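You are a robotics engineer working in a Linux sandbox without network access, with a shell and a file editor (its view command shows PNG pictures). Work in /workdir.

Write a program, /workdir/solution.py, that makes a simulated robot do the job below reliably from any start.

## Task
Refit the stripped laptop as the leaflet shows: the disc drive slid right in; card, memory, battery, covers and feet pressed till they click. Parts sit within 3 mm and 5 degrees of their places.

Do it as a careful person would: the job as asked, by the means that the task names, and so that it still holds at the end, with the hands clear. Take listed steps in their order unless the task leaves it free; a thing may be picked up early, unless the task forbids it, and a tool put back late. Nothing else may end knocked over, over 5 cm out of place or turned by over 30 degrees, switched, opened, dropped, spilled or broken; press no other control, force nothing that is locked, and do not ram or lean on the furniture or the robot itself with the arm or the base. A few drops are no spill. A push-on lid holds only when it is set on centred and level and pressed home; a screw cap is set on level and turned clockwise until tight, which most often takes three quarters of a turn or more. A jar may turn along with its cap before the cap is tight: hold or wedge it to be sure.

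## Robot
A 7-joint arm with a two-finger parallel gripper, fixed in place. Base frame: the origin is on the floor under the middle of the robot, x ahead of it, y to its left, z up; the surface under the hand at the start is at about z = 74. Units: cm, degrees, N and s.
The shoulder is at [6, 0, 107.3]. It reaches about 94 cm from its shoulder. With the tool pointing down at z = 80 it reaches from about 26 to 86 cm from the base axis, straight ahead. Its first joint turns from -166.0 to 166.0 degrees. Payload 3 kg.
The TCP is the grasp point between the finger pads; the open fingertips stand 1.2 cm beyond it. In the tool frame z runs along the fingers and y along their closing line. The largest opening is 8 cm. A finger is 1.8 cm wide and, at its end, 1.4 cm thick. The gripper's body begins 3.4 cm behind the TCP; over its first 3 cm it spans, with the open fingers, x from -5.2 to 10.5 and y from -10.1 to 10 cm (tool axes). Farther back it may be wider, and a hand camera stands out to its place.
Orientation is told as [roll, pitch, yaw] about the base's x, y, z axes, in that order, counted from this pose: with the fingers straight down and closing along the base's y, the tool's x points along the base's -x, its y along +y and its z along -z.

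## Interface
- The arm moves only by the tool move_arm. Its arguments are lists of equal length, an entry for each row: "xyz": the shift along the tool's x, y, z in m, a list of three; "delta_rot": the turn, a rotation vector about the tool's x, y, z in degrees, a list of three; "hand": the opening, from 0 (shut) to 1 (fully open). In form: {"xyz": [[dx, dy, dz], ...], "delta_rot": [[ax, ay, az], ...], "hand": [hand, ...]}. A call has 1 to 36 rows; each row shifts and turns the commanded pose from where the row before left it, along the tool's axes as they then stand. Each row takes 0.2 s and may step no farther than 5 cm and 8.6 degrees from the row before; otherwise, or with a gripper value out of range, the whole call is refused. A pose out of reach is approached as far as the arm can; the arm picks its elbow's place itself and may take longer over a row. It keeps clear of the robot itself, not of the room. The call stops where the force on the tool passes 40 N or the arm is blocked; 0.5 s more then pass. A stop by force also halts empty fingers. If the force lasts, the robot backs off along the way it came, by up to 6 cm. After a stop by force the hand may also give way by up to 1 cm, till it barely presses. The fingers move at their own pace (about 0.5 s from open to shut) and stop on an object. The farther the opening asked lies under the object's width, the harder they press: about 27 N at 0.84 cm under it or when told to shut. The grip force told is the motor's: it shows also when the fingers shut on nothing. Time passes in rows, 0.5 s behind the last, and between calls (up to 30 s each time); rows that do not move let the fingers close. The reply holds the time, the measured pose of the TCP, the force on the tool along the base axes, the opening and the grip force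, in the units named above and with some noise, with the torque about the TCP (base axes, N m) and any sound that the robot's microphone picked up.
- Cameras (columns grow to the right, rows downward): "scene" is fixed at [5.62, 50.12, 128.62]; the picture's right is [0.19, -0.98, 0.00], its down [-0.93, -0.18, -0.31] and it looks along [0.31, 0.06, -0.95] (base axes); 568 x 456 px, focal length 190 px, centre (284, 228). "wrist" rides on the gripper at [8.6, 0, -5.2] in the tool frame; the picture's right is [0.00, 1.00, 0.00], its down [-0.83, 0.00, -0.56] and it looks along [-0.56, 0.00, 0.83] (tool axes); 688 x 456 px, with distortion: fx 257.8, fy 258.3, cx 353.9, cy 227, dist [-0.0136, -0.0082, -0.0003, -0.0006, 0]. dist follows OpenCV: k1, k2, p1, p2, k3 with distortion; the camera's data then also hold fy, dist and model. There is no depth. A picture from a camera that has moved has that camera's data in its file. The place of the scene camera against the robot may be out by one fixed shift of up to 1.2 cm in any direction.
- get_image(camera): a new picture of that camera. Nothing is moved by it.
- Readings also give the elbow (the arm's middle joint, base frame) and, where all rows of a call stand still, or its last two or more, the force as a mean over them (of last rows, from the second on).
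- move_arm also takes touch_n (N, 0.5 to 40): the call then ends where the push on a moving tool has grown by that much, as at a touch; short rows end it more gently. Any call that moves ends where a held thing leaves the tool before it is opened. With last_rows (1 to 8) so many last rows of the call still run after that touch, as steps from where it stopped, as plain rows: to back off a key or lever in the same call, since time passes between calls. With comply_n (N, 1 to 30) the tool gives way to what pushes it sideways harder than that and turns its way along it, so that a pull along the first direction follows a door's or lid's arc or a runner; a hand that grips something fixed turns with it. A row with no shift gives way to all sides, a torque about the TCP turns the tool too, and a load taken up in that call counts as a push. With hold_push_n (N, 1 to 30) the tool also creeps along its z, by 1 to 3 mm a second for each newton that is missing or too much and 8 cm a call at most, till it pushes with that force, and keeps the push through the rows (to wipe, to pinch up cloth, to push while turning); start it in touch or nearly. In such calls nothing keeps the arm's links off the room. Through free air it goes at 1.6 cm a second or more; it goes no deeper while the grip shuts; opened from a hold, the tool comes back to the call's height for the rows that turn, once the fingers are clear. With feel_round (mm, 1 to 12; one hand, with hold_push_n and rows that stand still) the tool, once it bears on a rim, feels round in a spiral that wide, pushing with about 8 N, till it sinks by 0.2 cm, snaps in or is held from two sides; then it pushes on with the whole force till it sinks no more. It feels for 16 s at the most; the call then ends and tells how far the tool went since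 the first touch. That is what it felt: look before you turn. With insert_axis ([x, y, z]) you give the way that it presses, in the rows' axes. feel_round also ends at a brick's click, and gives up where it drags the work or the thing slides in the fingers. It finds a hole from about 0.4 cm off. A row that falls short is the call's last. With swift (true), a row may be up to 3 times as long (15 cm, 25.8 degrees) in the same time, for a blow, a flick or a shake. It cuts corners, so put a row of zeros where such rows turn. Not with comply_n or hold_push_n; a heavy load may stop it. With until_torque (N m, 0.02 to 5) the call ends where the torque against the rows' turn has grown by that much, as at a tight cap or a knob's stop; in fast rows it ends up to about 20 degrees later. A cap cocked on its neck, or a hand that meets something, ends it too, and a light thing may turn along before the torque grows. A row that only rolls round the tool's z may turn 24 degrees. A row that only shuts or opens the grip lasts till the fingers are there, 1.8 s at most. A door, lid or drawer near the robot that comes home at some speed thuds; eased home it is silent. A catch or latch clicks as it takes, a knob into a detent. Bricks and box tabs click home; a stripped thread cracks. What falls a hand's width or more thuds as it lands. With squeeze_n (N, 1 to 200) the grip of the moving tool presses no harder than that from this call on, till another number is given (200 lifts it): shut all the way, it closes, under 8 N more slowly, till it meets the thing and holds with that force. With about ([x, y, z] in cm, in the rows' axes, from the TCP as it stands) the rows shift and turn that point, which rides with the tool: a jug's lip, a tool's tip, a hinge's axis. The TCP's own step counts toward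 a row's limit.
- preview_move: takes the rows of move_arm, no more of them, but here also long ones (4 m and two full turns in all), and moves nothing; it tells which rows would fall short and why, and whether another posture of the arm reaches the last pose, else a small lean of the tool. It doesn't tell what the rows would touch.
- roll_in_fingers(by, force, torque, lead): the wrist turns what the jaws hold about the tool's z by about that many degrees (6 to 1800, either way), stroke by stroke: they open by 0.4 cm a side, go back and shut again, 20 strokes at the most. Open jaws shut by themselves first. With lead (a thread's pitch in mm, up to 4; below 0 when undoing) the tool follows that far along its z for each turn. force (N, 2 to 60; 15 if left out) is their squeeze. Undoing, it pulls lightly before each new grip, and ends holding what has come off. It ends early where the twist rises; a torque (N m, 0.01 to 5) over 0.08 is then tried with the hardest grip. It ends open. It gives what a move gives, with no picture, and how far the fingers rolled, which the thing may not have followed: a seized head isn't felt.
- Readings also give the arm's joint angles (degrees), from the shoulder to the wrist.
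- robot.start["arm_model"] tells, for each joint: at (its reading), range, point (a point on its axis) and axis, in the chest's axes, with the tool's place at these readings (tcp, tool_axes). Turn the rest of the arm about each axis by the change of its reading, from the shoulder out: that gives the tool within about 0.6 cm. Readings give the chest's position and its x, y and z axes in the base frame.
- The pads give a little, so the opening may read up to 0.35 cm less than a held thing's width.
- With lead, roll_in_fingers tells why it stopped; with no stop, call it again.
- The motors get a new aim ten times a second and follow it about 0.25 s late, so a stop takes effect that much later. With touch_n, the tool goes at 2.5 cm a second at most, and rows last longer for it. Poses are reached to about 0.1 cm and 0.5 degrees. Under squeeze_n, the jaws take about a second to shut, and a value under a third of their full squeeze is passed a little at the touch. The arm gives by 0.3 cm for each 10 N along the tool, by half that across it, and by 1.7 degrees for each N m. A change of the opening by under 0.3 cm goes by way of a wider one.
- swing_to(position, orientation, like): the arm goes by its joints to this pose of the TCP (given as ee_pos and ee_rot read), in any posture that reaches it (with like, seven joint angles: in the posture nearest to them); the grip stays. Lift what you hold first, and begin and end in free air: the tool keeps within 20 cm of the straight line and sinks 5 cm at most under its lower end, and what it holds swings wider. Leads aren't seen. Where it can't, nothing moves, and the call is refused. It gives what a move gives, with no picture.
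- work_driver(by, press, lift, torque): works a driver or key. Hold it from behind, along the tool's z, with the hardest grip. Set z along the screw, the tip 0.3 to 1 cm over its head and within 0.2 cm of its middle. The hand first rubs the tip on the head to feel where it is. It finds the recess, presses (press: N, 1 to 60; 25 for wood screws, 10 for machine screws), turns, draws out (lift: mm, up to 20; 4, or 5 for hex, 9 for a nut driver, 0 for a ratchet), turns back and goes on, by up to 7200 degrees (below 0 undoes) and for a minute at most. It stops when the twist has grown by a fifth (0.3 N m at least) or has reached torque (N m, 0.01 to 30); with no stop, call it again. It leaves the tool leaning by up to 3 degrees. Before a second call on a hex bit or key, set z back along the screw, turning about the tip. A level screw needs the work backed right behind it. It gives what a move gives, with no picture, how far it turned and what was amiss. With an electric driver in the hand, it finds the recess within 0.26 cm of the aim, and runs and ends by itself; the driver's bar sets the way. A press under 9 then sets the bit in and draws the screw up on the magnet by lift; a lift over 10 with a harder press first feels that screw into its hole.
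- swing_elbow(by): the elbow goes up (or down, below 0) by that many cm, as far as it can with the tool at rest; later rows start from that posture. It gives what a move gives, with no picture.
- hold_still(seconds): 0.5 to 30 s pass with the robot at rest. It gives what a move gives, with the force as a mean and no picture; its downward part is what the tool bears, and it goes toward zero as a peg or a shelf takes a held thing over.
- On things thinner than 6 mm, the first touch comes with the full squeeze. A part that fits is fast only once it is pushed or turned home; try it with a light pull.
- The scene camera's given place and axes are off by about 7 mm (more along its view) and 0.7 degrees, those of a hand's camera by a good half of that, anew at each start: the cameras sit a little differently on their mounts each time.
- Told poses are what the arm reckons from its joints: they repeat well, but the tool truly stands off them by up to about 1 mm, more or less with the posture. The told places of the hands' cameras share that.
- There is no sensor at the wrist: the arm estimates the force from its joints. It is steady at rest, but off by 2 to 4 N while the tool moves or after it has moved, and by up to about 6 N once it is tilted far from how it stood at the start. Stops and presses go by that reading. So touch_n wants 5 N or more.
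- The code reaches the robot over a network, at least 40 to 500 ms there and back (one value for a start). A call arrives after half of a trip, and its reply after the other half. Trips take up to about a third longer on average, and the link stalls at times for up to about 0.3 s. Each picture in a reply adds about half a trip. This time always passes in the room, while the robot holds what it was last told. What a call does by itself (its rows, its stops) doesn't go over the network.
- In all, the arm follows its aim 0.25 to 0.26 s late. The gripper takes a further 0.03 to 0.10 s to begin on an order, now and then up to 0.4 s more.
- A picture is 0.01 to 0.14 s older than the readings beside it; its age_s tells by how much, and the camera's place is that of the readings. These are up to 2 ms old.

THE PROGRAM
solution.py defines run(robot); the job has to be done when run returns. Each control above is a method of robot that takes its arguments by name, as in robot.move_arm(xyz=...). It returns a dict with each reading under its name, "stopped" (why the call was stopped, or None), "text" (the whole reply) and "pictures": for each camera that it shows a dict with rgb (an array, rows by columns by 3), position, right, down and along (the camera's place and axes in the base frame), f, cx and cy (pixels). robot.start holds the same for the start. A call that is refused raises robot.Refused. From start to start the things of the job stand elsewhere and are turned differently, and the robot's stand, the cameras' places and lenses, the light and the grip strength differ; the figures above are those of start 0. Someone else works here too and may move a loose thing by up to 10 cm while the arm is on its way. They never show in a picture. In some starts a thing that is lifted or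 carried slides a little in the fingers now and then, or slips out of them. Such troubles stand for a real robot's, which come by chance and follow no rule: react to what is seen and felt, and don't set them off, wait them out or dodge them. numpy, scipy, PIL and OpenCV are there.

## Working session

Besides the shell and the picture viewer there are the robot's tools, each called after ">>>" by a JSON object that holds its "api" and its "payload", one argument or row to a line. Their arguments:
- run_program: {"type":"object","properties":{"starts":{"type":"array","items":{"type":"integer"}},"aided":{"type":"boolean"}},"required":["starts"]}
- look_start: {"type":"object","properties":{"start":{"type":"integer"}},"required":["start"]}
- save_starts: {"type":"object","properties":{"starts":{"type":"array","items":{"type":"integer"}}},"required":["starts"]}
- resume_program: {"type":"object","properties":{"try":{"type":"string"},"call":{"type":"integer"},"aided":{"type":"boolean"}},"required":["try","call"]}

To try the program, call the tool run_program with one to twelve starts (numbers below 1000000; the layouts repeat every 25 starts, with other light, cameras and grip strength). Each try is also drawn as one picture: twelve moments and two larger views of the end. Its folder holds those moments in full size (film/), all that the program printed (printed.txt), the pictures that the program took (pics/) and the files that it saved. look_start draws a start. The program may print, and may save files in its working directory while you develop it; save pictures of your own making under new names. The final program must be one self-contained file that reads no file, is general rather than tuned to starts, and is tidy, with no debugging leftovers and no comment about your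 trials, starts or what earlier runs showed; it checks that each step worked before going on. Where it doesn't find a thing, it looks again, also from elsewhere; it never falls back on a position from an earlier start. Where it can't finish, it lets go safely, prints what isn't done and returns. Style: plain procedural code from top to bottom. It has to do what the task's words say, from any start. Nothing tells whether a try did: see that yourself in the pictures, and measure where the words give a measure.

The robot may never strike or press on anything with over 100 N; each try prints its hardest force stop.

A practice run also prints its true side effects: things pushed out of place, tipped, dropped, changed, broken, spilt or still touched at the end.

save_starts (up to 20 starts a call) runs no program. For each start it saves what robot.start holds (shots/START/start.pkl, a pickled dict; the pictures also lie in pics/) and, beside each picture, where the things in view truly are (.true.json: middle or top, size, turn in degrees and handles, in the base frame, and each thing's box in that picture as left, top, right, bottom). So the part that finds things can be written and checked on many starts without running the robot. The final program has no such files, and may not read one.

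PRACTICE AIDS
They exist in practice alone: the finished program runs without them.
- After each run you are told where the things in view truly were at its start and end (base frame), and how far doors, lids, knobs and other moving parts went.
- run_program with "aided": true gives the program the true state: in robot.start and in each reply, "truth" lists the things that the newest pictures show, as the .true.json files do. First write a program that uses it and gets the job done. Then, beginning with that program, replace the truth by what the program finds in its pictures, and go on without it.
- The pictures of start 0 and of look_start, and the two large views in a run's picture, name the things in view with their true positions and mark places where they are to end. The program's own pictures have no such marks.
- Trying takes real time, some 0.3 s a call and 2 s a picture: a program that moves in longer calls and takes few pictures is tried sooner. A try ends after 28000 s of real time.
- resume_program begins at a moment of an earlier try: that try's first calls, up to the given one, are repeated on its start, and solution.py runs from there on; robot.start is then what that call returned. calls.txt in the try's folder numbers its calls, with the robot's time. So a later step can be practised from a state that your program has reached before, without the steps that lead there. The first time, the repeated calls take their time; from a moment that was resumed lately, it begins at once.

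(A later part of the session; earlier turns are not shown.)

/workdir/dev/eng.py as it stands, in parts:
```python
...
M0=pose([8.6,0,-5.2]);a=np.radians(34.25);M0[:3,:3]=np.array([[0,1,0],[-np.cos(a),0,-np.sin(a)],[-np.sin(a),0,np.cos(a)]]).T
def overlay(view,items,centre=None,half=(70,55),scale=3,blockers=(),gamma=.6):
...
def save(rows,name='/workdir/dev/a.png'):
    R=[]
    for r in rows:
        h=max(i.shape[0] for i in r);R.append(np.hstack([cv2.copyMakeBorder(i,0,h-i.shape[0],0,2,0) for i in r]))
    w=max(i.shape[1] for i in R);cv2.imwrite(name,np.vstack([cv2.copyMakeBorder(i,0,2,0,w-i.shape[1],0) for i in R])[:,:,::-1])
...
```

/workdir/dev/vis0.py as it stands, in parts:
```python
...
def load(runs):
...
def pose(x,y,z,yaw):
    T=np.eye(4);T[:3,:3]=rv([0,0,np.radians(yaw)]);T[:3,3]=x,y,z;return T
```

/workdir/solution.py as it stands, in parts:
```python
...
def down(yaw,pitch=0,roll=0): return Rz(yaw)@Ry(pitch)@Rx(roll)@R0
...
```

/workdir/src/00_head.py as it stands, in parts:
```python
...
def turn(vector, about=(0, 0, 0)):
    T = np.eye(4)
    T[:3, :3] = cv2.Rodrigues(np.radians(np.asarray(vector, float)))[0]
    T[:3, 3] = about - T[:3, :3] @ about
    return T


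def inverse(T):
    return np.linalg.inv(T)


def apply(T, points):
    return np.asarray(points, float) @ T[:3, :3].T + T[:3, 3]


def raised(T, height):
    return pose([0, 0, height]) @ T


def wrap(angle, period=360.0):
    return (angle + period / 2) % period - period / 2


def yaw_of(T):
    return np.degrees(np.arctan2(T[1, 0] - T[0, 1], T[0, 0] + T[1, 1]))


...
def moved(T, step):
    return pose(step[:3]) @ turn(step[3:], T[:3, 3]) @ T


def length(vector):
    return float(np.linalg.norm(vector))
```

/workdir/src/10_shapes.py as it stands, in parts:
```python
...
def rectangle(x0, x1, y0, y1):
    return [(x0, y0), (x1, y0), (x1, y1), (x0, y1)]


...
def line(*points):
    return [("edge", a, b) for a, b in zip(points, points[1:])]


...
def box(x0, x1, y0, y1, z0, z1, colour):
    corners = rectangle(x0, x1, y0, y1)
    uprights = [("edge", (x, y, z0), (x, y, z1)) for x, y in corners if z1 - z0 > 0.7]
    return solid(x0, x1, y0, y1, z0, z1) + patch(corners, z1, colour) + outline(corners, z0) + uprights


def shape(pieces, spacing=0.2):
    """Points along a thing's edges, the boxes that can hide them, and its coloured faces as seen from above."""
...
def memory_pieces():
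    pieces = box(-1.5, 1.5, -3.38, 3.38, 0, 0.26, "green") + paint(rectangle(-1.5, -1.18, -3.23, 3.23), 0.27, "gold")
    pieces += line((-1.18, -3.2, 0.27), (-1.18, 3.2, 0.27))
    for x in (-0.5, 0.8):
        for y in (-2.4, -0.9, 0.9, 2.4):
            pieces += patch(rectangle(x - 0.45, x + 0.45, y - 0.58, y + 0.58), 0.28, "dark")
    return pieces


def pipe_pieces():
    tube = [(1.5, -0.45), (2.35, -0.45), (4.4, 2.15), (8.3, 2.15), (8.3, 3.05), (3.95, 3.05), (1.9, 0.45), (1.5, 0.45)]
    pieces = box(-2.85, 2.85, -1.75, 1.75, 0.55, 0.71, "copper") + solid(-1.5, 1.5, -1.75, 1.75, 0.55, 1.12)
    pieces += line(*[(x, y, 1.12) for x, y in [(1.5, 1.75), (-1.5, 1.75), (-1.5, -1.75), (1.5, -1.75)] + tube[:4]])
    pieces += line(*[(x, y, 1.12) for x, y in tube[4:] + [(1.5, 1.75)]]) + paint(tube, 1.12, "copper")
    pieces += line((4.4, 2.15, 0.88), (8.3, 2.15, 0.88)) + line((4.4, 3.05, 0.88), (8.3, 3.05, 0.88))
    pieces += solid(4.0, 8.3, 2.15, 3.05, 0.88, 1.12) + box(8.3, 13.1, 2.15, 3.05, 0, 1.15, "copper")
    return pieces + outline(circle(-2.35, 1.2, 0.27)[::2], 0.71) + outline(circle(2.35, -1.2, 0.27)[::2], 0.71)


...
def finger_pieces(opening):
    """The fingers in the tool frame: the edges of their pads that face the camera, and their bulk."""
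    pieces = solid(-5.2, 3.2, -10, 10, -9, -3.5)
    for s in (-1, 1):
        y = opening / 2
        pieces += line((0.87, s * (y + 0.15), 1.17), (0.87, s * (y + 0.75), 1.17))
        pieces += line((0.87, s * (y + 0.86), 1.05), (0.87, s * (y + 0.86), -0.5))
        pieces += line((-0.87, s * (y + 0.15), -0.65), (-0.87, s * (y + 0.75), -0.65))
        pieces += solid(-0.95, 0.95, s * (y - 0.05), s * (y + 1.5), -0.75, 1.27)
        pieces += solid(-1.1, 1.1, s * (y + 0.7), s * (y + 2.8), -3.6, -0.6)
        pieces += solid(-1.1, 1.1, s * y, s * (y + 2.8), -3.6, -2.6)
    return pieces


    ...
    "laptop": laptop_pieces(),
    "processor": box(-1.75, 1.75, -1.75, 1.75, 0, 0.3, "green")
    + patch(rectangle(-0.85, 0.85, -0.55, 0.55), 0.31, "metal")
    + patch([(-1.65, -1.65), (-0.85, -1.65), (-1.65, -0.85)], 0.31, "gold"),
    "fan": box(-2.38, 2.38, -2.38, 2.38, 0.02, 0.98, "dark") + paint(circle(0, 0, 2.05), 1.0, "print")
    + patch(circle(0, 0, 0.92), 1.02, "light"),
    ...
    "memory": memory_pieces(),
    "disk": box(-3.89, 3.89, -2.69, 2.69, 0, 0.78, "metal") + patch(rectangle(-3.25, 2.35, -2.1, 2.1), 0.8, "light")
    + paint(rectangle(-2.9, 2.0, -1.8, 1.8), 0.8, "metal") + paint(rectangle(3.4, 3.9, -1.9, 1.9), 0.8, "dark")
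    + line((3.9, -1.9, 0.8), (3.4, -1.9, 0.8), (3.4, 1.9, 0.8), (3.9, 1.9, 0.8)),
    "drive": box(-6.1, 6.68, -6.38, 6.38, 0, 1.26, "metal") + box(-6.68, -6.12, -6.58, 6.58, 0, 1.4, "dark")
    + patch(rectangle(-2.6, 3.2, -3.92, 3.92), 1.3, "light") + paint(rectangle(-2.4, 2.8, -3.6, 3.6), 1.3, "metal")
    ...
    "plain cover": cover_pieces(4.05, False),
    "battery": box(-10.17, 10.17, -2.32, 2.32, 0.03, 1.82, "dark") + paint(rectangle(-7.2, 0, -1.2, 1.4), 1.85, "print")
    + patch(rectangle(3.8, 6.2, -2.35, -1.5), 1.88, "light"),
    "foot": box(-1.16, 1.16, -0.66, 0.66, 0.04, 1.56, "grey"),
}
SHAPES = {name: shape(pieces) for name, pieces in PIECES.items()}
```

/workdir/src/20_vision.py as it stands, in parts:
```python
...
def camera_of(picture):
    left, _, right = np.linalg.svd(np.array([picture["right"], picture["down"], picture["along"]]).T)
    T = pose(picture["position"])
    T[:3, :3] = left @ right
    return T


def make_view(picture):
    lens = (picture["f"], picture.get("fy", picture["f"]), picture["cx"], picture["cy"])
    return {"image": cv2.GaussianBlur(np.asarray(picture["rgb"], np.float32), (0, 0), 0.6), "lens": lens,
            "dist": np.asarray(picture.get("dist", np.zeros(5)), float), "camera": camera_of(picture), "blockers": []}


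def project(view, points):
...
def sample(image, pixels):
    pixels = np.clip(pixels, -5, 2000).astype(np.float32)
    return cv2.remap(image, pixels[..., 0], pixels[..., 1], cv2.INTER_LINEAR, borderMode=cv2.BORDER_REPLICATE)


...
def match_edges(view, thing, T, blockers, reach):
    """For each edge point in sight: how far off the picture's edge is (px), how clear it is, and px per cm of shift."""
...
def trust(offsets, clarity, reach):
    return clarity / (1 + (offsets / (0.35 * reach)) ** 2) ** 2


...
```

```bash
cd /workdir/dev; python3 - <<'E'
import re
f='/workdir/src/10_shapes.py';s=open(f).read()
for a,b in [('box(-1.75, 1.75, -1.75, 1.75, 0, 0.3, "green")','box(-1.75, 1.75, -1.75, 1.75, 0, 0.31, "green")'),('rectangle(-0.85, 0.85, -0.55, 0.55), 0.31','rectangle(-0.9, 0.9, -0.6, 0.6), 0.35'),('(-0.85, -1.65), (-1.65, -0.85)], 0.31','(-0.79, -1.65), (-1.65, -0.79)], 0.33'),
('box(-2.38, 2.38, -2.38, 2.38, 0.02, 0.98','box(-2.36, 2.36, -2.36, 2.36, 0.05, 0.92'),('for x in (-0.5, 0.8)','for x in (-0.53, 0.76)'),('x - 0.45, x + 0.45, y - 0.58, y + 0.58), 0.28','x - 0.46, x + 0.46, y - 0.62, y + 0.61), 0.31'),
('-2.85, 2.85, -1.75, 1.75, 0.55, 0.71','-2.85, 2.85, -1.79, 1.79, 0.56, 0.75'),('box(8.3, 13.1, 2.15, 3.05, 0, 1.15','box(8.32, 13.08, 2.1, 3.08, 0.02, 1.15'),('[::2], 0.71','[::2], 0.75'),
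('box(-6.1, 6.68, -6.38, 6.38, 0, 1.26, "metal") + box(-6.68, -6.12,','box(-6.08, 6.67, -6.38, 6.38, 0.02, 1.27, "metal") + box(-6.67, -6.1,'),('-2.69, 2.69, 0, 0.78','-2.69, 2.69, 0.04, 0.78'),
('box(-10.17, 10.17, -2.32, 2.32, 0.03, 1.82','box(-10.15, 10.15, -2.3, 2.3, 0.05, 1.83'),('box(-1.16, 1.16, -0.66, 0.66, 0.04, 1.56','box(-1.17, 1.17, -0.67, 0.67, 0.06, 1.51')]:
    assert a in s,a; s=s.replace(a,b)
open(f,'w').write(s)
E
cat > f2.py <<'E'
from eng import *
import vis0
F=vis0.load(['006_start21','007_start21']);F6=vis0.load(['006_start21'])
def tool_of(r):
    T=pose(r['ee_pos']);T[:3,:3]=Rotation.from_euler('xyz',r['ee_rot'],degrees=True).as_matrix()@np.diag([-1,1,-1]);return T
G=np.array([gap(M0,inverse(tool_of(v['last']))@camera_of(v)) for v in F.values() if 'mean force' in v['last']])
print(G.mean(0).round(3)*100,G.std(0)*100)
M=moved(M0,G.mean(0))@pose([0.115,-0.249,0.429])@turn([0.011,-0.269,-0.085])
rows=[];ims=[]
for n in ['fing1','fing0.75','fing0.5','fing0.25','fing0','plain_0','pipe_0']:
    v=make_view(F6[n]);v['camera']=M;w=F6[n]['last']['gripper_width'];th=shape(finger_pieces(w),.1)
    P,g,o,c,seen=match_edges(v,dict(th,solids=[]),np.eye(4),[],4)
    print(n,w,[ '%.2f/%.1f'%(np.median(o[th['lines']==l]/g[th['lines']==l][:,[2,1,2][l%3]]),np.median(c[th['lines']==l])) for l in range(6)])
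    if n in('fing0.5','fing0'):ims.append(overlay(v,[(dict(th,solids=[]),np.eye(4))],[0,0,0],(100 if w>1 else 55,45),3.5))
save([ims])
E
python3 f2.py
```

```text
[ 4.7  1.2  1.1  0.1  4.5 -1.8] [5.29 4.97 1.76 5.81 5.26 3.43]
fing1 7.99 ['-0.07/0.0', '-0.09/1.0', '0.07/1.0', '0.03/0.0', '0.12/1.0', '0.07/1.0']
fing0.75 5.99 ['-0.09/0.0', '-0.09/1.0', '0.07/1.0', '-0.08/0.1', '0.11/1.0', '-0.04/0.5']
fing0.5 4.0 ['-0.03/0.0', '-0.07/1.0', '0.06/1.0', '-0.08/0.0', '0.11/1.0', '-0.01/1.0']
fing0.25 2.0 ['-0.10/0.0', '-0.07/1.0', '0.07/1.0', '-0.03/0.0', '0.10/1.0', '0.07/1.0']
fing0 0.0 ['-0.10/0.0', '0.04/1.0', '0.07/1.0', '-0.07/0.0', '-0.02/1.0', '0.07/1.0']
plain_0 7.99 ['-0.08/0.1', '-0.09/1.0', '0.07/1.0', '0.07/0.0', '0.12/1.0', '0.07/1.0']
pipe_0 7.99 ['0.05/0.0', '-0.09/1.0', '0.07/1.0', '0.12/0.0', '0.12/1.0', '0.07/1.0']
```

View /workdir/dev/a.png

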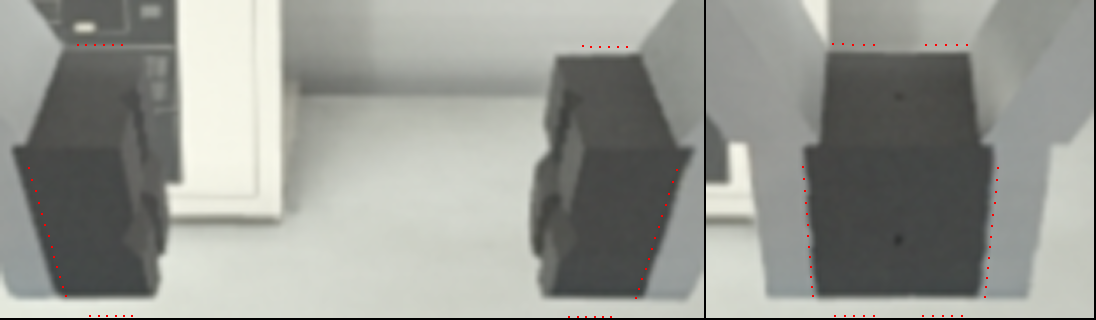

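```bash
cd /workdir/dev; python3 - <<'E'
f='/workdir/src/10_shapes.py';s=open(f).read()
for a,b in [('line((0.87, s * (y + 0.15), 1.17), (0.87, s * (y + 0.75), 1.17))','line((0.9, s * (y + 0.3), 0.9), (0.9, s * (y + 0.85), 0.9))'),
('line((0.87, s * (y + 0.86), 1.05), (0.87, s * (y + 0.86), -0.5))','line((0.9, s * (y + 0.94), 0.75), (0.9, s * (y + 0.94), -0.55))'),
('line((-0.87, s * (y + 0.15), -0.65), (-0.87, s * (y + 0.75), -0.65))','line((-0.9, s * (y + 0.35), -0.55), (-0.9, s * (y + 0.8), -0.55))')]:
    assert a in s,a; s=s.replace(a,b)
open(f,'w').write(s)
E
sed -i "s/'%.2f\/%.1f'/'%.3f\/%.1f'/" f2.py; python3 f2.py | tail -7
```

```text
fing1 7.99 ['0.026/1.0', '0.010/1.0', '-0.017/1.0', '0.050/1.0', '0.019/1.0', '-0.017/1.0']
fing0.75 5.99 ['0.027/1.0', '0.003/1.0', '-0.019/1.0', '0.050/1.0', '0.020/1.0', '-0.043/0.0']
fing0.5 4.0 ['0.030/1.0', '0.016/1.0', '-0.023/1.0', '0.048/1.0', '0.018/1.0', '-0.032/1.0']
fing0.25 2.0 ['0.032/1.0', '0.013/1.0', '-0.023/1.0', '0.045/1.0', '0.011/1.0', '-0.014/1.0']
fing0 0.0 ['0.035/1.0', '0.124/1.0', '-0.020/1.0', '0.041/1.0', '-0.102/1.0', '-0.019/1.0']
plain_0 7.99 ['0.026/1.0', '0.014/1.0', '-0.017/1.0', '0.050/1.0', '0.019/1.0', '-0.020/1.0']
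pipe_0 7.99 ['0.024/1.0', '0.009/1.0', '-0.020/1.0', '0.050/1.0', '0.018/1.0', '-0.018/1.0']
```

```bash
cd /workdir/src; sed -i 's/(y + 0.3), 0.9), (0.9, s \* (y + 0.85), 0.9))/(y + 0.3), 0.94), (0.9, s * (y + 0.85), 0.94))/; s/(y + 0.35), -0.55), (-0.9, s \* (y + 0.8), -0.55))/(y + 0.35), -0.57), (-0.9, s * (y + 0.8), -0.57))/' 10_shapes.py
cat > 30_motion.py <<'E'
# ---------------------------------------------------------------- the arm

FLIP = np.diag([-1.0, 1.0, -1.0, 1.0])


def hand_at(position, yaw, pitch=0.0):
    """A tool pose with the fingers down and the camera looking toward yaw; pitch turns its look farther down."""
    return pose(position, yaw) @ turn([0, pitch, 0]) @ FLIP


def tool_of(reading):
    T = pose(reading["ee_pos"])
    T[:3, :3] = Rotation.from_euler("xyz", reading["ee_rot"], degrees=True).as_matrix()
    return T @ FLIP


def forward(job, joints):
    """The tool's pose at these joint angles, its Jacobian, and a point on each joint's axis."""
    model = job["robot"].start["arm_model"]
    T, axes, points = pose(job["chest"]), [], []
    for axis, point, angle in zip(np.array(model["axis"]), model["point"], joints - np.array(model["at"])):
        axes.append(T[:3, :3] @ axis)
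        points.append(apply(T, point))
        T = T @ turn(axis * angle, point)
    tool = pose(model["tcp"])
    tool[:3, :3] = np.array(model["tool_axes"]).T
    tool = T @ tool
    return tool, np.c_[np.radians(np.cross(axes, tool[:3, 3] - points)), np.array(axes) / 3].T, np.array(points)


def bearing(job, position):
    return np.degrees(np.arctan2(position[1] - job["shoulder"][1], position[0] - job["shoulder"][0]))


def posture(job, target):
    """Joint angles that reach the pose with the elbow up, well away from limits and singular postures, or None."""
    low, high = np.array(job["robot"].start["arm_model"]["range"]).T
    toward, middle = bearing(job, target[:3, 3]), (low[6] + high[6]) / 2
    roll = middle + wrap(toward - yaw_of(target @ FLIP) - middle)
    best, best_ease = None, -np.inf
    for swivel in (0, -25, 25, -55, 55):
        joints = np.array([toward - 0.9 * swivel, 20, swivel, 135, -0.6 * swivel, 30, roll])
        for _ in range(30):
            tool, jacobian, _ = forward(job, joints)
            error = gap(tool, target) / [1, 1, 1, 3, 3, 3]
            if length(error) < 0.02:
                room = np.minimum(joints - low, high - joints).min()
                ease = min(np.degrees(np.linalg.svd(jacobian)[1][-1]), 4) + min(room, 12) / 4 - abs(swivel) / 60
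                if ease > best_ease:
                    best, best_ease = joints, ease
                break
            jacobian[:, 2] = 0
            step = jacobian.T @ np.linalg.solve(jacobian @ jacobian.T + 1e-4 * np.eye(6), error)
            joints = np.clip(joints + step * min(1, 25 / np.abs(step).max()), low + 0.5, high - 0.5)
        if best_ease > 6.5:
            break
    return best


def note(job, reading, aim):
    """Keeps a reply and the commanded pose; tells whether the move ran to its end."""
    whole = not reading["stopped"] and not any(key.startswith("out of reach") for key in reading)
    job["reading"], job["tool"] = reading, tool_of(reading)
    job["aim"] = aim if whole else job["tool"]
    job["clicks"] += "click" in reading["text"]
    return whole


def move(job, *targets, step=3.0, rest=0, opening=None, **options):
    """Takes the tool along straight lines through the targets, by step cm a row, and rests for some rows."""
    if opening is not None:
        job["opening"] = float(np.clip(opening, 0, 8))
    rows, T = [], job["aim"]
    for target in targets:
        way = gap(T, target)
        count = int(max(1, np.ceil(length(way[:3]) / step), np.ceil(length(way[3:]) / min(8, 8 * step))))
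        for _ in range(count):
            rows.append((T[:3, :3].T @ way[:3] / count / 100, T[:3, :3].T @ way[3:] / count, moved(T, way / count)))
            T = rows[-1][2]
    rows += [(np.zeros(3), np.zeros(3), T)] * rest
    for first in range(0, len(rows), 36):
        shifts, turns, aims = zip(*rows[first:first + 36])
        reading = job["robot"].move_arm(xyz=np.array(shifts).tolist(), delta_rot=np.array(turns).tolist(),
                                        hand=[job["opening"] / 8] * len(aims), **options)
        if not note(job, reading, aims[-1]):
            return False
    return True


def swing(job, target, joints):
    angles = Rotation.from_matrix((target @ FLIP)[:3, :3]).as_euler("xyz", degrees=True)
    try:
        reading = job["robot"].swing_to(position=target[:3, 3].tolist(), orientation=angles.tolist(), like=joints.tolist())
    except job["robot"].Refused:
        return False
    return note(job, reading, target)


def width(job):
    return job["reading"]["gripper_width"]


def force(job):
    return np.array(job["reading"].get("mean force", job["reading"]["contact_force"]))


def look(job):
    """A new view from the hand's camera, placed by the calibrated mount."""
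    view = make_view(job["robot"].get_image(camera="wrist")["pictures"]["wrist"])
    view["tool"] = view["camera"] @ inverse(job["told mount"])
    view["camera"] = view["tool"] @ job["mount"]
    view["blockers"] = [(shape(finger_pieces(width(job)), 0.1), view["tool"])]
    return view


def calibrate(job, views, laptop):
    """Fits the camera's mount and the laptop's pose together, to the edges of the laptop and of the open fingers."""
    prior = np.diag(1 / np.square([2, 2, 1, 0.05, 0.05, 5, 0.5, 0.5, 0.5, 0.6, 0.6, 0.6]))
    for reach in (5, 4, 4, 3, 3, 2, 2, 1.5, 1.5):
        normal = prior.copy()
        pull = prior @ np.r_[gap(laptop, pose(laptop[:3, 3], yaw_of(laptop))), gap(job["mount"], job["told mount"])]
        for view in views:
            fingers = dict(view["blockers"][0][0], solids=[])
            for thing, T, seen_by, share in ((SHAPES["laptop"], laptop, view, 1), (fingers, view["tool"], dict(view, blockers=[]), 0)):
                points, slopes, offsets, clarity, _ = match_edges(seen_by, thing, T, [], reach)
                axes, eye = view["tool"][:3, :3], view["camera"][:3, 3]
                rows = np.c_[share * slopes, share * np.radians(np.cross(points - T[:3, 3], slopes)),
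                             -slopes @ axes, -np.radians(np.cross(points - eye, slopes)) @ axes]
                weighted = rows.T * trust(offsets, clarity, reach) * (0.1 if share else 1)
                normal, pull = normal + weighted @ rows, pull + weighted @ offsets
        step = np.linalg.solve(normal, pull)
        laptop, job["mount"] = moved(laptop, step[:6]), moved(job["mount"], step[6:])
        for view in views:
            view["camera"] = view["tool"] @ job["mount"]
    return laptop


def mount_from_fingers(job, views):
    """A first estimate of the camera's mount: the shift that lays the open fingers' dark pads on those in the views."""
    view = dict(views[0], camera=job["told mount"])
    grey = np.log(np.mean([v["image"].mean(2) for v in views], axis=0) + 10)
    pads = views[0]["blockers"][0][0]
    outward = np.array([(0, 0, 1), (0, -1, 0), (-1.5, 0, 0), (0, 0, 1), (0, 1, 0), (-1.5, 0, 0)])[pads["lines"]]
    best = np.zeros(3)
    for spread, apart in ((1.0, 0.14), (0.25, 0.06)):
        shifts = best + np.mgrid[-1:1:21j, -1:1:21j, -1:1:21j].reshape(3, -1).T * spread
        outer, inner = (sample(grey, project(view, pads["points"] + s * outward - shifts[:, None])) for s in (apart, -apart))
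        best = shifts[np.argmax((outer - inner).mean(1))]
    job["mount"] = pose(best) @ job["told mount"]
    for view in views:
        view["camera"] = view["tool"] @ job["mount"]


def begin(robot):
    start = robot.start
    tool, chest = tool_of(start), np.array(start["chest position"])
    told = inverse(tool) @ camera_of(start["pictures"]["wrist"])
    return {"robot": robot, "reading": start, "tool": tool, "aim": tool, "opening": 8.0, "clicks": 0, "chest": chest,
            "shoulder": chest + start["arm_model"]["point"][0], "told mount": told, "mount": told}


E
cd ..; cat > dev/xlib.py <<'E'
import pickle,time
np.set_printoptions(suppress=True,linewidth=200,precision=2)
BASE=['stopped','text','time','ee_pos','ee_rot','contact_force','torque','gripper_width','gripper_force','joint angles','elbow',"joints allow a turn about the tool's z of",'chest position','chest axes','truth','pictures','mean force','stops so far','arm_model']
TN={'laptop processor':'processor','heat pipe':'heat pipe','laptop fan':'fan','small solid-state disk':'disk','slim disc drive':'drive','wireless card':'card','laptop memory stick':'memory','long battery pack':'battery','vented bay cover':'vented cover','plain bay cover':'plain cover','push-in foot':'foot','stripped laptop':'laptop'}
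def truth_poses(T):
    o={}
    for t in T:
        if t['name'] in TN:
            P=pose([*t['centre'][:2],t['centre'][2]-t['size'][2]/2 if t['tilt'] else t['foot_top_z'][0]],t['yaw'])
            if t['name']=='heat pipe':P=P@pose([-5.24,-.63,0])
            o.setdefault(TN[t['name']],[]).append(P)
    return o
def say(job,tag):
    r=job['reading'];L=job['laptop']
    print(tag,apply(inverse(L),r['ee_pos']),'e',gap(job['aim'],job['tool']),'F',(force(job)@L[:3,:3]).round(1),'w',r['gripper_width'],r['gripper_force'],[(k[:30],str(v)[:90]) for k,v in r.items() if k not in BASE])
def keep(view,name): pickle.dump(dict(view,image=view['image'].round().astype(np.uint8)),open(f'w_{name}.pkl','wb'));return view
def travel0(job,T):
    z=job['laptop'][2,3]+8
    if job['aim'][2,3]<z-1: move(job,raised(job['aim'],z-job['aim'][2,3]))
    U=raised(T,max(0,z-T[2,3]));A=job['aim'];n=int(length(gap(A,U)[:3])//35)+1
    for i in range(1,n+1):
        W=moved(A,gap(A,U)*i/n);q=posture(job,W)
        if q is None or not swing(job,W,q): print('no swing',i,n)
    if T[2,3]<z: move(job,T)
def setup(robot):
    job=begin(robot);P=truth_poses(robot.start['truth']);L=P['heat pipe'][0]@pose([31.3+5.24,-15.25+.63,-1.3]);job['laptop']=L;vs=[]
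    for p,y,pi in (([5,-2,9],90,0),([7,-3,9],0,0),([1,-3,9],175,0),([0,2,15],90,20)):
        travel0(job,L@hand_at(p,y,pi));move(job,rest=1);vs.append(look(job))
    mount_from_fingers(job,vs);print('mount0',gap(job['told mount'],job['mount']))
    job['laptop']=calibrate(job,vs,L);print('mount',gap(job['told mount'],job['mount']),'laptop',gap(L,job['laptop']))
    return job,P
E
cat > dev/e4.py <<'E'
def run(robot):
    job,P=setup(robot);L=job['laptop']
    travel0(job,L@hand_at([-10,4,6],90))
    def d(): return gap(job['aim'],job['tool'])
    for i in range(3):
        note(job,robot.hold_still(seconds=.5),job['aim']);print('hold',d(),'pic',gap(job['aim'],look(job)['tool']))
    for i in range(5):
        move(job,rest=1);print('zero',d(),'pic',gap(job['aim'],look(job)['tool']))
    for i in range(6):
        move(job,raised(job['aim'],-.2));print('down',d())
    for i in range(9):
        move(job,raised(job['aim'],-.1),rest=2);say(job,'z')
    move(job,L@hand_at([-10,4,6],90),opening=0,rest=3);say(job,'up')
    move(job,L@hand_at([-10,4,3.5],90),step=.15,touch_n=5);say(job,'touch');move(job,rest=2);say(job,'rest')
    move(job,L@hand_at([-10,4,6],90))
E
cat > dev/mk.sh <<'E'
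#!/bin/bash
cd /workdir; cat src/*.py "$@" > solution.py; python3 -m py_compile solution.py; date
E
chmod +x dev/mk.sh; dev/mk.sh dev/xlib.py dev/e4.py
```

```text
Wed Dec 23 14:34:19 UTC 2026
```

>>> {"api": "run_program", "payload": {
  "starts": [21],
  "aided": true
}}

```text
start 21: the program ran to its end; ended at 57 s after 49 calls; force stops 0; side effects: none; picture: runs/008_start21/film.png
truly, at the start (base frame, cm): laptop processor middle [31.2, -14.4, 75.5], turned -89.0 degrees; heat pipe middle [58.7, 40.3, 75.9], turned -90.0 degrees; laptop fan middle [31.3, -22.5, 75.8], turned -90.0 degrees; small solid-state disk middle [40.7, -29.2, 75.7], turned 0.0 degrees; slim disc drive middle [36.5, 37.1, 76.2], turned -90.0 degrees; wireless card middle [31.3, -30.0, 75.5], turned -90.0 degrees; laptop memory stick middle [40.1, -14.6, 75.4], turned -84.0 degrees; laptop memory stick middle [40.6, -21.9, 75.4], turned -99.0 degrees; long battery pack middle [36.1, 58.1, 75.1], turned -157.0 degrees; vented bay cover middle [49.7, 37.2, 75.8], turned -90.0 degrees; plain bay cover middle [56.6, -21.5, 75.8], turned -92.0 degrees; push-in foot middle [33.0, -36.9, 74.8], turned -137.0 degrees; push-in foot middle [47.8, -18.9, 75.1], turned 180.0 degrees; stripped laptop middle [43.5, 9.0, 75.6], turned -90.0 degrees
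truly, at the end (base frame, cm): laptop processor middle [31.2, -14.4, 75.5], turned -89.0 degrees; heat pipe middle [58.7, 40.3, 75.9], turned -90.0 degrees; laptop fan middle [31.3, -22.5, 75.8], turned -90.0 degrees; small solid-state disk middle [40.7, -29.2, 75.7], turned 0.0 degrees; slim disc drive middle [36.5, 37.1, 76.2], turned -90.0 degrees; wireless card middle [31.3, -30.0, 75.5], turned -90.0 degrees; long battery pack middle [36.1, 58.1, 75.1], turned -157.0 degrees; vented bay cover middle [49.7, 37.2, 75.8], turned -90.0 degrees; plain bay cover middle [56.6, -21.5, 75.8], turned -92.0 degrees; push-in foot middle [33.0, -36.9, 74.8], turned -137.0 degrees; stripped laptop middle [43.5, 9.0, 75.6], turned -90.0 degrees; leaflet middle [79.9, 13.6, 87.3], turned -90.0 degrees
mount0 [-0.07  0.05  0.47  0.    0.    0.  ]
mount [-0.1   0.13  0.48  0.27  0.15  0.24] laptop [-0.01 -0.07  0.   -0.01  0.03 -0.2 ]
hold [ 0.01  0.02 -0.01 -0.29 -0.03 -0.2 ] pic [-0.01 -0.02 -0.01 -0.25  0.01 -0.13]
hold [ 0.01  0.02 -0.01 -0.29 -0.03 -0.2 ] pic [-0.01 -0.02 -0.01 -0.25  0.01 -0.13]
hold [ 0.01  0.02 -0.01 -0.29 -0.03 -0.2 ] pic [-0.01 -0.02 -0.01 -0.25  0.01 -0.13]
zero [ 0.01  0.02 -0.01 -0.29 -0.03 -0.2 ] pic [-0.01 -0.02 -0.01 -0.25  0.01 -0.13]
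zero [ 0.01  0.02 -0.01 -0.29 -0.03 -0.2 ] pic [-0.01 -0.02 -0.01 -0.25  0.01 -0.13]
zero [ 0.01  0.02 -0.01 -0.29 -0.03 -0.2 ] pic [-0.01 -0.02 -0.01 -0.25  0.01 -0.13]
zero [ 0.01  0.02 -0.01 -0.29 -0.03 -0.2 ] pic [-0.01 -0.02 -0.01 -0.25  0.01 -0.13]
zero [ 0.01  0.02 -0.01 -0.29 -0.03 -0.2 ] pic [-0.01 -0.02 -0.01 -0.25  0.01 -0.13]
down [ 0.01  0.01 -0.01 -0.29  0.07 -0.2 ]
down [ 0.03 -0.   -0.   -0.29  0.07 -0.2 ]
down [ 0.01  0.01 -0.01 -0.29 -0.03 -0.2 ]
down [ 0.02  0.02 -0.02 -0.29 -0.03 -0.2 ]
down [ 0.02  0.01 -0.05 -0.29  0.07 -0.2 ]
down [ 0.01 -0.   -0.03 -0.29 -0.03 -0.2 ]
z [-10.     4.     4.68] e [ 0.   -0.   -0.02 -0.29 -0.03 -0.2 ] F [-0.3 -0.3 -1.1] w 7.99 0.0 []
z [-10.01   4.01   4.59] e [ 0.01  0.01 -0.01 -0.29 -0.03 -0.2 ] F [-0.1 -0.3 -1.1] w 7.99 0.1 []
z [-10.     4.02   4.5 ] e [ 0.02 -0.   -0.   -0.29 -0.03 -0.2 ] F [-0.4 -0.3 -1.2] w 7.99 0.0 []
z [-9.99  4.02  4.45] e [ 0.02 -0.01  0.05 -0.09 -0.03 -0.1 ] F [-0.2 -0.2  0.6] w 7.99 0.0 []
z [-10.02   4.04   4.43] e [ 0.04  0.02  0.13  0.01 -0.03 -0.1 ] F [-0.1  0.1  2.2] w 7.99 0.0 []
z [-10.02   4.04   4.43] e [ 0.04  0.02  0.23  0.01 -0.03 -0.1 ] F [ 0.2 -0.7  4.7] w 7.99 0.1 []
z [-10.02   4.04   4.43] e [ 0.04  0.02  0.33  0.01 -0.03 -0.1 ] F [ 0.8 -1.6  7.4] w 7.99 0.0 []
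z [-10.02   4.04   4.43] e [ 0.04  0.02  0.43  0.01 -0.03 -0.1 ] F [ 1.2 -2.4 10. ] w 7.99 0.1 []
z [-10.02   4.04   4.43] e [ 0.04  0.02  0.53  0.01 -0.03 -0.1 ] F [ 1.7 -3.  12.6] w 7.99 0.1 []
up [-9.98  3.93  6.01] e [-0.07 -0.02  0.01 -0.09  0.17 -0.1 ] F [-1.4  0.7 -2.1] w 0.0 22.3 []
touch [-10.03   4.03   4.44] e [0. 0. 0. 0. 0. 0.] F [-1.2  0.3 -0.6] w 0.0 22.2 [('stopped in row 13', 'the force on the tool changed by as much as was asked; the commanded pose now lies on the ')]
rest [-10.03   4.03   4.44] e [0. 0. 0. 0. 0. 0.] F [-1.1  0.3 -0.6] w 0.0 22.0 []
```

```bash
cd /workdir; cat > dev/e5.py <<'E'
TIP=1.23
STEPS=[('processor',0,(0,0,.02),0,3.5,(0.8,1.2,1.96),0,0),('fan',0,(0,-.7,.55),90,4.8,(11.4,.4,1.7),0,0),('heat pipe',0,(.5,0,.6),0,3.55,(.8,1.2,1.7),0,0),
('card',0,(0,0,.02),90,2.7,(6.3,-.3,2.2),0,.3),('memory',0,(0,0,.02),90,3,(.6,-7,2.3),0,.3),('memory',1,(0,0,.02),90,3,(5.2,-7,2.3),0,.3),('disk',0,(0,0,.5),0,5.4,(11.6,-7,2.06),0,0),
('vented cover',0,(0,0,.3),0,1.25,(6.6,1.2,2.97),0,1.1),('plain cover',0,(0,0,.3),0,1.25,(6.6,-7,2.97),0,1.1),('battery',0,(0,0,1),0,4.7,(0,9.02,1.38),0,1.9),('foot',0,(0,0,.7),90,2.4,(13.5,8.8,2.72),0,1.6),('foot',1,(0,0,.7),180,1.4,(-13.5,8.8,2.72),0,1.6)]
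def settle(job,target,tol=.025):
    for _ in range(4):
        e=gap(job['tool'],target)
        if length(e[:3])<tol*1.5 and length(e[3:])<.2:break
        move(job,moved(job['aim'],e*.8))
def run(robot):
    job,P=setup(robot);L=job['laptop'];done=[]
    for k,(n,i,g,gy,w,seat,drop,top) in enumerate(STEPS):
        print('==',n);th=SHAPES[n];T=P[n][i];rel=hand_at(np.add(g,[0,0,TIP]),gy)
        travel0(job,raised(T@rel,4));move(job,opening=min(8,w+1.5),rest=2)
        v=keep(look(job),f'{k}a');T,s=fit(th,T,[v],[.3,.3,.05,.2,.2,3] if n!='battery' else [.3,.3,.1,2,2,3])
        move(job,raised(T@rel,1.5));move(job,T@rel,step=.5,touch_n=6);settle(job,T@rel);move(job,opening=0,rest=2);say(job,'grip')
        held=inverse(job['tool'])@T;move(job,raised(job['aim'],4),step=1.5)
        D=L@pose(seat);travel0(job,raised(D@inverse(held),3));Lv=L
        for h in(3,1.0):
            v=keep(look(job),f'{k}b{h}');T,s=fit(th,v['tool']@held,[v],[.2,.05,.1,1,2,1],axes=v['tool'][:3,:3]);e=gap(held,inverse(v['tool'])@T);held=inverse(v['tool'])@T
            Lv,s2=fit(SHAPES['laptop'],Lv,[v],[.2,.2,.05,.05,.05,.5],[(th,T)]+done);print(' held',e,'%.2f'%s,'lap',gap(L,Lv),'%.2f'%s2)
            D=Lv@pose(seat);G=raised(D@inverse(held),1.0);move(job,moved(job['aim'],gap(job['tool'],G)),step=1);settle(job,G)
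        move(job,raised(job['aim'],-1.2),step=.15,rest=2);say(job,'down');print(' left',gap(D,job['tool']@held))
        move(job,raised(job['aim'],max(0,job['tool'][2,3]-job['aim'][2,3]-.05)))
        move(job,opening=w+.35,rest=3);say(job,'open');move(job,raised(job['aim'],3.5),step=1)
        v=keep(look(job),f'{k}c');T,s=fit(th,D,[v],[.2,.2,.2,3,3,2],done+[(SHAPES['laptop'],Lv)]);print(' sits',gap(D,T),'%.2f'%s)
        if top:
            G=D@hand_at([0,0,top+TIP],gy);move(job,raised(G,1),opening=0,rest=2)
            for d in(.15,.3,.5,.75,1.):
                c=job['clicks'];move(job,raised(G,-d),step=.2,rest=2)
                if job['clicks']>c:break
            say(job,'press');move(job,raised(G,4))
        done.append((th,D))
    travel0(job,L@hand_at([0,2,20],90,20));keep(look(job),'end')
E
dev/mk.sh dev/xlib.py dev/e5.py
```

```text
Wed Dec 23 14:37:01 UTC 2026
```

>>> {"api": "run_program", "payload": {
  "starts": [21],
  "aided": true
}}

```text
start 21: the program ran to its end; ended at 578 s after 456 calls; force stops 38, the hardest at 58 N; side effects: none; picture: runs/009_start21/film.png
truly, at the start (base frame, cm): laptop processor middle [31.2, -14.4, 75.5], turned -89.0 degrees; heat pipe middle [58.7, 40.3, 75.9], turned -90.0 degrees; laptop fan middle [31.3, -22.5, 75.8], turned -90.0 degrees; small solid-state disk middle [40.7, -29.2, 75.7], turned 0.0 degrees; slim disc drive middle [36.5, 37.1, 76.2], turned -90.0 degrees; wireless card middle [31.3, -30.0, 75.5], turned -90.0 degrees; laptop memory stick middle [40.1, -14.6, 75.4], turned -84.0 degrees; laptop memory stick middle [40.6, -21.9, 75.4], turned -99.0 degrees; long battery pack middle [36.1, 58.1, 75.1], turned -157.0 degrees; vented bay cover middle [49.7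, 37.2, 75.8], turned -90.0 degrees; plain bay cover middle [56.6, -21.5, 75.8], turned -92.0 degrees; push-in foot middle [33.0, -36.9, 74.8], turned -137.0 degrees; push-in foot middle [47.8, -18.9, 75.1], turned 180.0 degrees; stripped laptop middle [43.5, 9.0, 75.6], turned -90.0 degrees
truly, at the end (base frame, cm): heat pipe middle [46.7, 3.7, 77.2], turned -92.0 degrees; slim disc drive middle [36.5, 37.1, 76.2], turned -90.0 degrees; long battery pack middle [52.8, 9.2, 78.1], turned -90.0 degrees; vented bay cover middle [44.9, 3.3, 78.4], turned -90.0 degrees; plain bay cover middle [37.0, 2.3, 78.3], turned -91.0 degrees; push-in foot middle [52.2, -4.4, 78.0], turned -90.0 degrees; push-in foot middle [52.4, 22.9, 78.0], turned -90.0 degrees; stripped laptop middle [45.5, 11.9, 75.6], turned -90.0 degrees; leaflet middle [79.9, 13.6, 87.3], turned -90.0 degrees
 []
 sits [ 0.13  0.01  0.02 -1.2  -0.02  0.15] 0.31
press [ 6.65 -6.6   6.17] e [0. 0. 0. 0. 0. 0.] F [-2.8 -2.7  4.9] w 0.0 0.0 [('stopped in row 8', 'the force on the tool passed its limit at 45 N (the readings are from after the stop); the')]
== battery
grip [-49.09  -7.5    2.3 ] e [-0.   -0.02  0.03 -0.03 -0.13  0.06] F [ 0.4 -1.8 -1.5] w 4.67 29.6 []
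 held [ 0.13  0.01 -0.07 -0.13  0.24 -0.01] 0.73 lap [-0.    0.1   0.01  0.    0.01  0.41] 0.28
 held [-0.08 -0.01 -0.17  0.34 -0.24  0.17] 0.63 lap [-0.06  0.13 -0.    0.    0.    0.36] 0.17
down [-0.15  9.22  5.06] e [0. 0. 0. 0. 0. 0.] F [-1.7  0.2 -2.7] w 4.67 30.0 [('stopped in row 3', 'the force on the tool passed its limit at 43 N (the readings are from after the stop); the')]
 left [ 0.24 -0.03  1.72  0.1  -0.48 -0.06]
open [-0.19  9.29  5.01] e [ 0.07  0.04 -0.05  0.   -0.2  -0.  ] F [-0.4 -0.9  0. ] w 5.1 0.1 []
 sits [-0.2   0.08  0.08  1.38 -1.35 -0.22] 0.39
press [-0.16  9.35  6.32] e [0. 0. 0. 0. 0. 0.] F [ 0.9 -0.8 -0.3] w 0.05 1.5 [('stopped in row 10', 'the force on the tool passed its limit at 46 N (the readings are from after the stop); the')]
== foot
grip [ 45.88 -10.39   1.92] e [-0.   -0.01  0.03  0.03  0.    0.  ] F [ 0.7 -0.8 -0.1] w 2.32 30.0 []
 held [-0.03  0.01  0.    0.18  2.93 -0.07] 0.70 lap [-0.12  0.    0.   -0.   -0.    0.01] 0.17
 held [ 0.01  0.01 -0.    0.03  0.31  0.03] 0.77 lap [-0.24 -0.02 -0.   -0.01 -0.    0.42] 0.18
down [13.42  8.62  5.08] e [ 0.04 -0.01  0.63 -0.03 -0.19  0.08] F [-0.6 -1.1 13.2] w 2.32 29.9 []
 left [ 0.11  0.03  0.42  0.21 -0.09 -0.06]
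open [13.37  8.51  5.06] e [-0.07  0.04  0.03 -0.13  0.01  0.08] F [-0.1  0.6 -0.9] w 2.73 0.0 []
 sits [ 0.03  0.05  0.27  1.07  0.42 -0.5 ] 0.64
press [13.48  8.9   5.91] e [ 0.25 -0.03  1.37 -0.08 -0.62 -0.21] F [ 2.1 -2.4 29.9] w 0.0 22.3 []
== foot
grip [27.88  4.29  2.21] e [-0.    0.02  0.    0.21  0.15 -0.2 ] F [1.1 0.8 1.8] w 1.32 30.4 []
 held [0.07 0.04 0.05 0.1  3.42 0.38] 0.86 lap [0.05 0.05 0.03 0.01 0.01 0.23] 0.22
 held [ 0.05  0.01 -0.02 -0.07  0.51  0.05] 0.77 lap [0.06 0.19 0.04 0.01 0.   0.38] 0.15
down [-13.71   8.82   5.23] e [ 0.08 -0.01  0.75 -0.01 -0.32 -0.03] F [ 0.6 -2.7 15.4] w 1.32 29.5 []
 left [ 0.05  0.02  0.53  0.07 -0.25 -0.15]
open [-13.66   8.71   5.23] e [-0.03 -0.06  0.05 -0.02 -0.13  0.08] F [-0.7  0.7 -0.2] w 1.73 0.1 []
 sits [-0.09 -0.05  0.19  0.19  0.18 -0.66] 0.53
press [-13.87   9.03   5.92] e [ 0.25  0.12  1.33  0.3  -0.53  0.03] F [ 1.7 -1.6 26.9] w 0.0 22.4 []
```

```bash
cd /workdir; sed 's/  */ /g' $(ls -d runs/* | tail -1)/printed.txt | cut -c1-260 | head -78
```

```text
mount0 [-0.07 0.05 0.47 0. 0. 0. ]
mount [-0.1 0.13 0.48 0.28 0.14 0.24] laptop [-0.01 -0.07 0.01 -0.01 0.03 -0.21]
== processor
no swing 1 1
grip [ 23.48 -12.33 2.57] e [-0.02 -0.07 0.03 -0.26 0.04 0.16] F [-0.2 -0.3 0.7] w 3.4 29.7 []
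no swing 1 1
 held [-0.06 -0.03 -0.02 -0.15 -0.33 -0. ] 0.26 lap [-0.01 -0.09 -0. 0. -0. -0.06] 0.11
 held [-0.06 -0. -0.01 0.08 -0.32 -0.14] 0.33 lap [ 0.02 -0.09 0.01 -0. -0. -0.09] 0.14
down [14.54 -7.78 2.46] e [-0.06 -0.05 0.14 0.19 -0.12 -0.49] F [ 8.8 -5.2 6.6] w 3.4 29.5 []
 left [ -9.09 -13.86 -0.72 -7.81 2.85 -5.46]
open [14.53 -7.79 2.42] e [-0.07 -0.04 0.01 0.28 -0.23 -0.87] F [ 3.5 -2.4 -2.3] w 3.89 1.8 []
 sits [0. 0. 0. 0. 0. 0.] 0.00
== fan
grip [ 31.52 -12.74 2.98] e [ 0. 0.03 -0.05 0.08 -0.09 0.09] F [ 0.3 -1.4 -0. ] w 4.7 30.2 []
 held [ 0.02 -0.01 -0.01 0.15 1.67 -0.45] 0.74 lap [ 0.01 0.01 -0.02 -0.02 0. 0.06] 0.19
 held [ 0.07 0.01 -0.14 0.01 -0.8 0.2 ] 0.53 lap [ 0.01 0. -0. -0.05 0.01 0.04] 0.16
down [11.45 -0.16 4.65] e [0. 0. 0. 0. 0. 0.] F [-0.2 -2.4 5.1] w 4.7 30.2 [('stopped in row 4', 'the force on the tool passed its limit at 44 N (the readings are from after the stop); the')]
 left [ 0.09 -0.04 1.35 -0.11 -0.25 0.07]
open [11.46 -0.06 4.56] e [ 0.1 -0.01 -0.09 0. -0. 0.1 ] F [ 0.9 -0.9 1.3] w 5.18 0.0 []
 sits [ 0.06 0.03 0.02 -0.21 1.28 -0.04] 0.43
== heat pipe
no swing 2 2
grip [-36.21 14.47 3.18] e [-0.1 -0.01 0.14 0.22 -0.03 0.15] F [0.1 0.3 0.6] w 3.54 29.9 []
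 held [ 0.04 -0.02 -0.07 0.6 -0.04 -0.32] 0.52 lap [ 0.01 -0.04 0.01 0. 0. -0.18] 0.20
 held [-0.09 0.01 0.04 -0.3 0.17 -0.68] 0.56 lap [ 0.04 -0.08 -0.03 0.01 -0. -0.29] 0.20
down [1.27 1.21 4.48] e [0. 0. 0. 0. 0. 0.] F [ 0.2 -0.2 -0.7] w 3.54 29.6 [('stopped in row 6', 'the force on the tool passed its limit at 40 N (the readings are from after the stop); the')]
 left [ 0.02 0.03 1.01 -0.17 -0.02 -0.07]
open [1.26 1.21 4.45] e [ 0. 0.01 -0.03 0. 0. 0. ] F [0.6 1.1 0.3] w 3.94 0.0 []
 sits [ 0.1 0.04 0.08 0.43 -0.1 0.21] 0.30
== card
grip [ 39. -12.05 2.55] e [-0. 0.01 0.01 -0.1 0.07 -0.07] F [-1.6 0.1 -0.2] w 2.59 29.7 []
 held [ 0.03 0.01 -0.09 0.9 0.3 -0.01] 0.94 lap [-0.04 0.01 0.04 0. -0. 0.09] 0.22
 held [ 0.03 -0. -0.02 0.19 0.2 0.12] 0.93 lap [ 0.01 0.07 0. 0.01 -0.01 0.15] 0.18
down [ 6.22 -0.29 4.42] e [0. 0. 0. 0. 0. 0.] F [-2. -5. 12.5] w 2.59 29.7 [('stopped in row 7', 'the force on the tool passed its limit at 43 N (the readings are from after the stop); the')]
 left [-0.06 0.01 1.06 -0.79 0.31 -0.08]
open [ 6.23 -0.16 4.44] e [ 0.13 -0.01 0.02 -0. -0.1 -0. ] F [-0. -1.1 0.8] w 3.08 0.0 []
 sits [-0.02 0.01 0.08 -0.05 -1.36 -0.17] 0.27
press [ 6.24 -0.22 4.44] e [0. 0. 0. 0. 0. 0.] F [-0.8 0.3 -0.7] w 0.0 0.0 [('stopped in row 8', 'the force on the tool passed its limit at 45 N (the readings are from after the stop); the')]
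== memory
grip [23.55 -3.31 2.56] e [0.01 0.05 0.01 0.07 0.12 0.31] F [ 1.2 -0.1 -0.6] w 2.89 29.9 []
 held [-0.02 0.06 -0.01 -0.37 -0.52 -0.11] 0.74 lap [-0.04 0.01 0.04 0. -0.01 0.29] 0.24
 held [ 0. 0. -0. -0.27 0.04 -0.01] 0.74 lap [-0.07 -0.03 0.07 0.01 -0.03 0.15] 0.24
down [ 0.67 -7.01 3.93] e [ 0.11 0.04 0.48 -0.12 0.15 -0.05] F [ 1.8 -1.5 15.4] w 2.89 30.1 []
 left [ 0.09 -0.02 0.29 -0.06 0.01 0. ]
open [ 0.71 -7.16 3.9 ] e [-0.04 -0. 0.02 -0.12 0.25 0.05] F [ 1.6 -1.3 1.3] w 3.4 0.0 []
 sits [-0.2 -0.03 0.22 -0.48 2.2 -0.7 ] 0.54
press [ 0.55 -6.73 4.42] e [0. 0. 0. 0. 0. 0.] F [ 0.4 -0.2 7.1] w 0.0 0.1 [('stopped in row 7', 'the force on the tool passed its limit at 44 N (the readings are from after the stop); the')]
== memory
grip [30.83 -2.81 2.51] e [ 0.02 -0.01 -0.04 -0.03 0.16 0.03] F [ 0. 1. -0.6] w 2.89 30.0 []
 held [-0.04 0.02 -0.01 -0.35 0.12 0.12] 0.74 lap [ 0.05 -0.03 0.04 0.01 0.01 -0.47] 0.29
 held [-0.02 0. 0.01 -0.34 -0.23 0.08] 0.74 lap [ 0.09 -0.09 0.02 0.02 -0.02 -0.79] 0.22
down [ 5.24 -6.9 3.97] e [ 0.14 0.02 0.61 -0.05 -0.04 -0.18] F [ 0.6 -0.4 15.1] w 2.89 29.7 []
 left [ 0.13 -0.05 0.42 0.07 -0.04 -0.39]
open [ 5.29 -6.99 4.01] e [ 0.05 -0.03 0.09 -0.04 0.26 -0.18] F [-0.6 0.8 -2. ] w 3.4 0.0 []
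 sits [-0.12 -0.06 0.21 0.75 0.66 -1.55] 0.52
press [ 5.18 -6.61 4.44] e [0. 0. 0. 0. 0. 0.] F [ 1.3 -4.9 10.7] w 0.0 0.1 [('stopped in row 3', 'the force on the tool passed its limit at 42 N (the readings are from after the stop); the')]
== disk
grip [38.19 -2.64 2.95] e [ 0.03 0.02 -0.04 -0.09 0. 0.09] F [ 0.3 -0.1 -2.2] w 5.29 29.8 []
 held [-0.06 0.01 -0.01 0.37 -0.08 0.02] 0.74 lap [ 0.07 0.05 -0.02 0.01 0.01 -0.22] 0.19
 held [-0. -0.01 -0.06 0.17 0.08 -0.04] 0.71 lap [ 0.1 -0.14 -0.02 0.01 0. -0.12] 0.31
down [11.76 -6.87 4.72] e [0. 0. 0. 0. 0. 0.] F [0.6 0.4 2.2] w 5.29 29.9 [('stopped in row 6', 'the force on the tool passed its limit at 43 N (the readings are from after the stop); the')]
 left [ 0.05 -0.08 1.08 -0.21 0.31 -0.04]
open [11.76 -6.86 4.6 ] e [ 0.01 0. -0.12 0.1 -0.1 -0. ] F [ 1. -1.8 0.9] w 5.78 0.0 []
 sits [ 0.05 -0.08 0. -0.47 -1.81 1.09] 0.27
== vented cover
grip [-28.4 6.13 2.88] e [ 0.03 -0.02 -0.01 0.15 0.05 -0.02] F [ 0.5 1.1 -1.8] w 1.32 30.2 []
 held [ 0.07 -0. -0.02 0.22 0.2 0.36] 0.48 lap [ 0.08 -0.01 0.03 -0.01 -0. -0.17] 0.19
 held [ 0.01 0.02 0.02 0.16 -0.34 -0.16] 0.38 lap [ 0.09 -0. 0.01 -0.01 -0. -0.2 ] 0.23
down [6.67 1.25 5.38] e [ 0.1 0. 1.25 -0.11 -0.38 -0.14] F [ 0.1 -6.2 33.9] w 1.32 30.3 []
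 left [ 0.03 -0. 0.86 0.06 -0.06 -0.21]
open [6.68 1.12 5.38] e [-0.03 -0.01 0.05 -0.11 0.02 -0.03] F [0.1 0.6 0.8] w 1.62 0.1 []
 sits [ 0.19 -0.05 -0.17 -1.19 -2.56 0.14] 0.41
press [6.61 1.47 6.21] e [0. 0. 0. 0. 0. 0.] F [1.4 0.7 2.7] w 0.0 0.2 [('stopped in row 8', 'the force on the tool passed its limit at 46 N (the readings are from after the stop); the')]
== plain cover
grip [30.44 13.14 2.94] e [-0.05 -0.02 0.04 -0.05 0.08 -0.04] F [ 0.1 0.8 -0.8] w 1.32 29.8 []
 held [ 0.02 -0.03 -0.01 0.38 0.17 0.08] 0.80 lap [-0.07 -0.11 -0.02 -0. 0. 0.41] 0.31
 held [-0. -0.01 0. 0.15 -0.15 0.01] 0.98 lap [ 0.02 -0.12 -0.04 0. 0. 0.29] 0.27
down [ 6.71 -6.74 5.33] e [ 0.23 0.05 1.25 -0.01 -0.19 0.06] F [-2. -2.6 36.6] w 1.35 29.9 []
```

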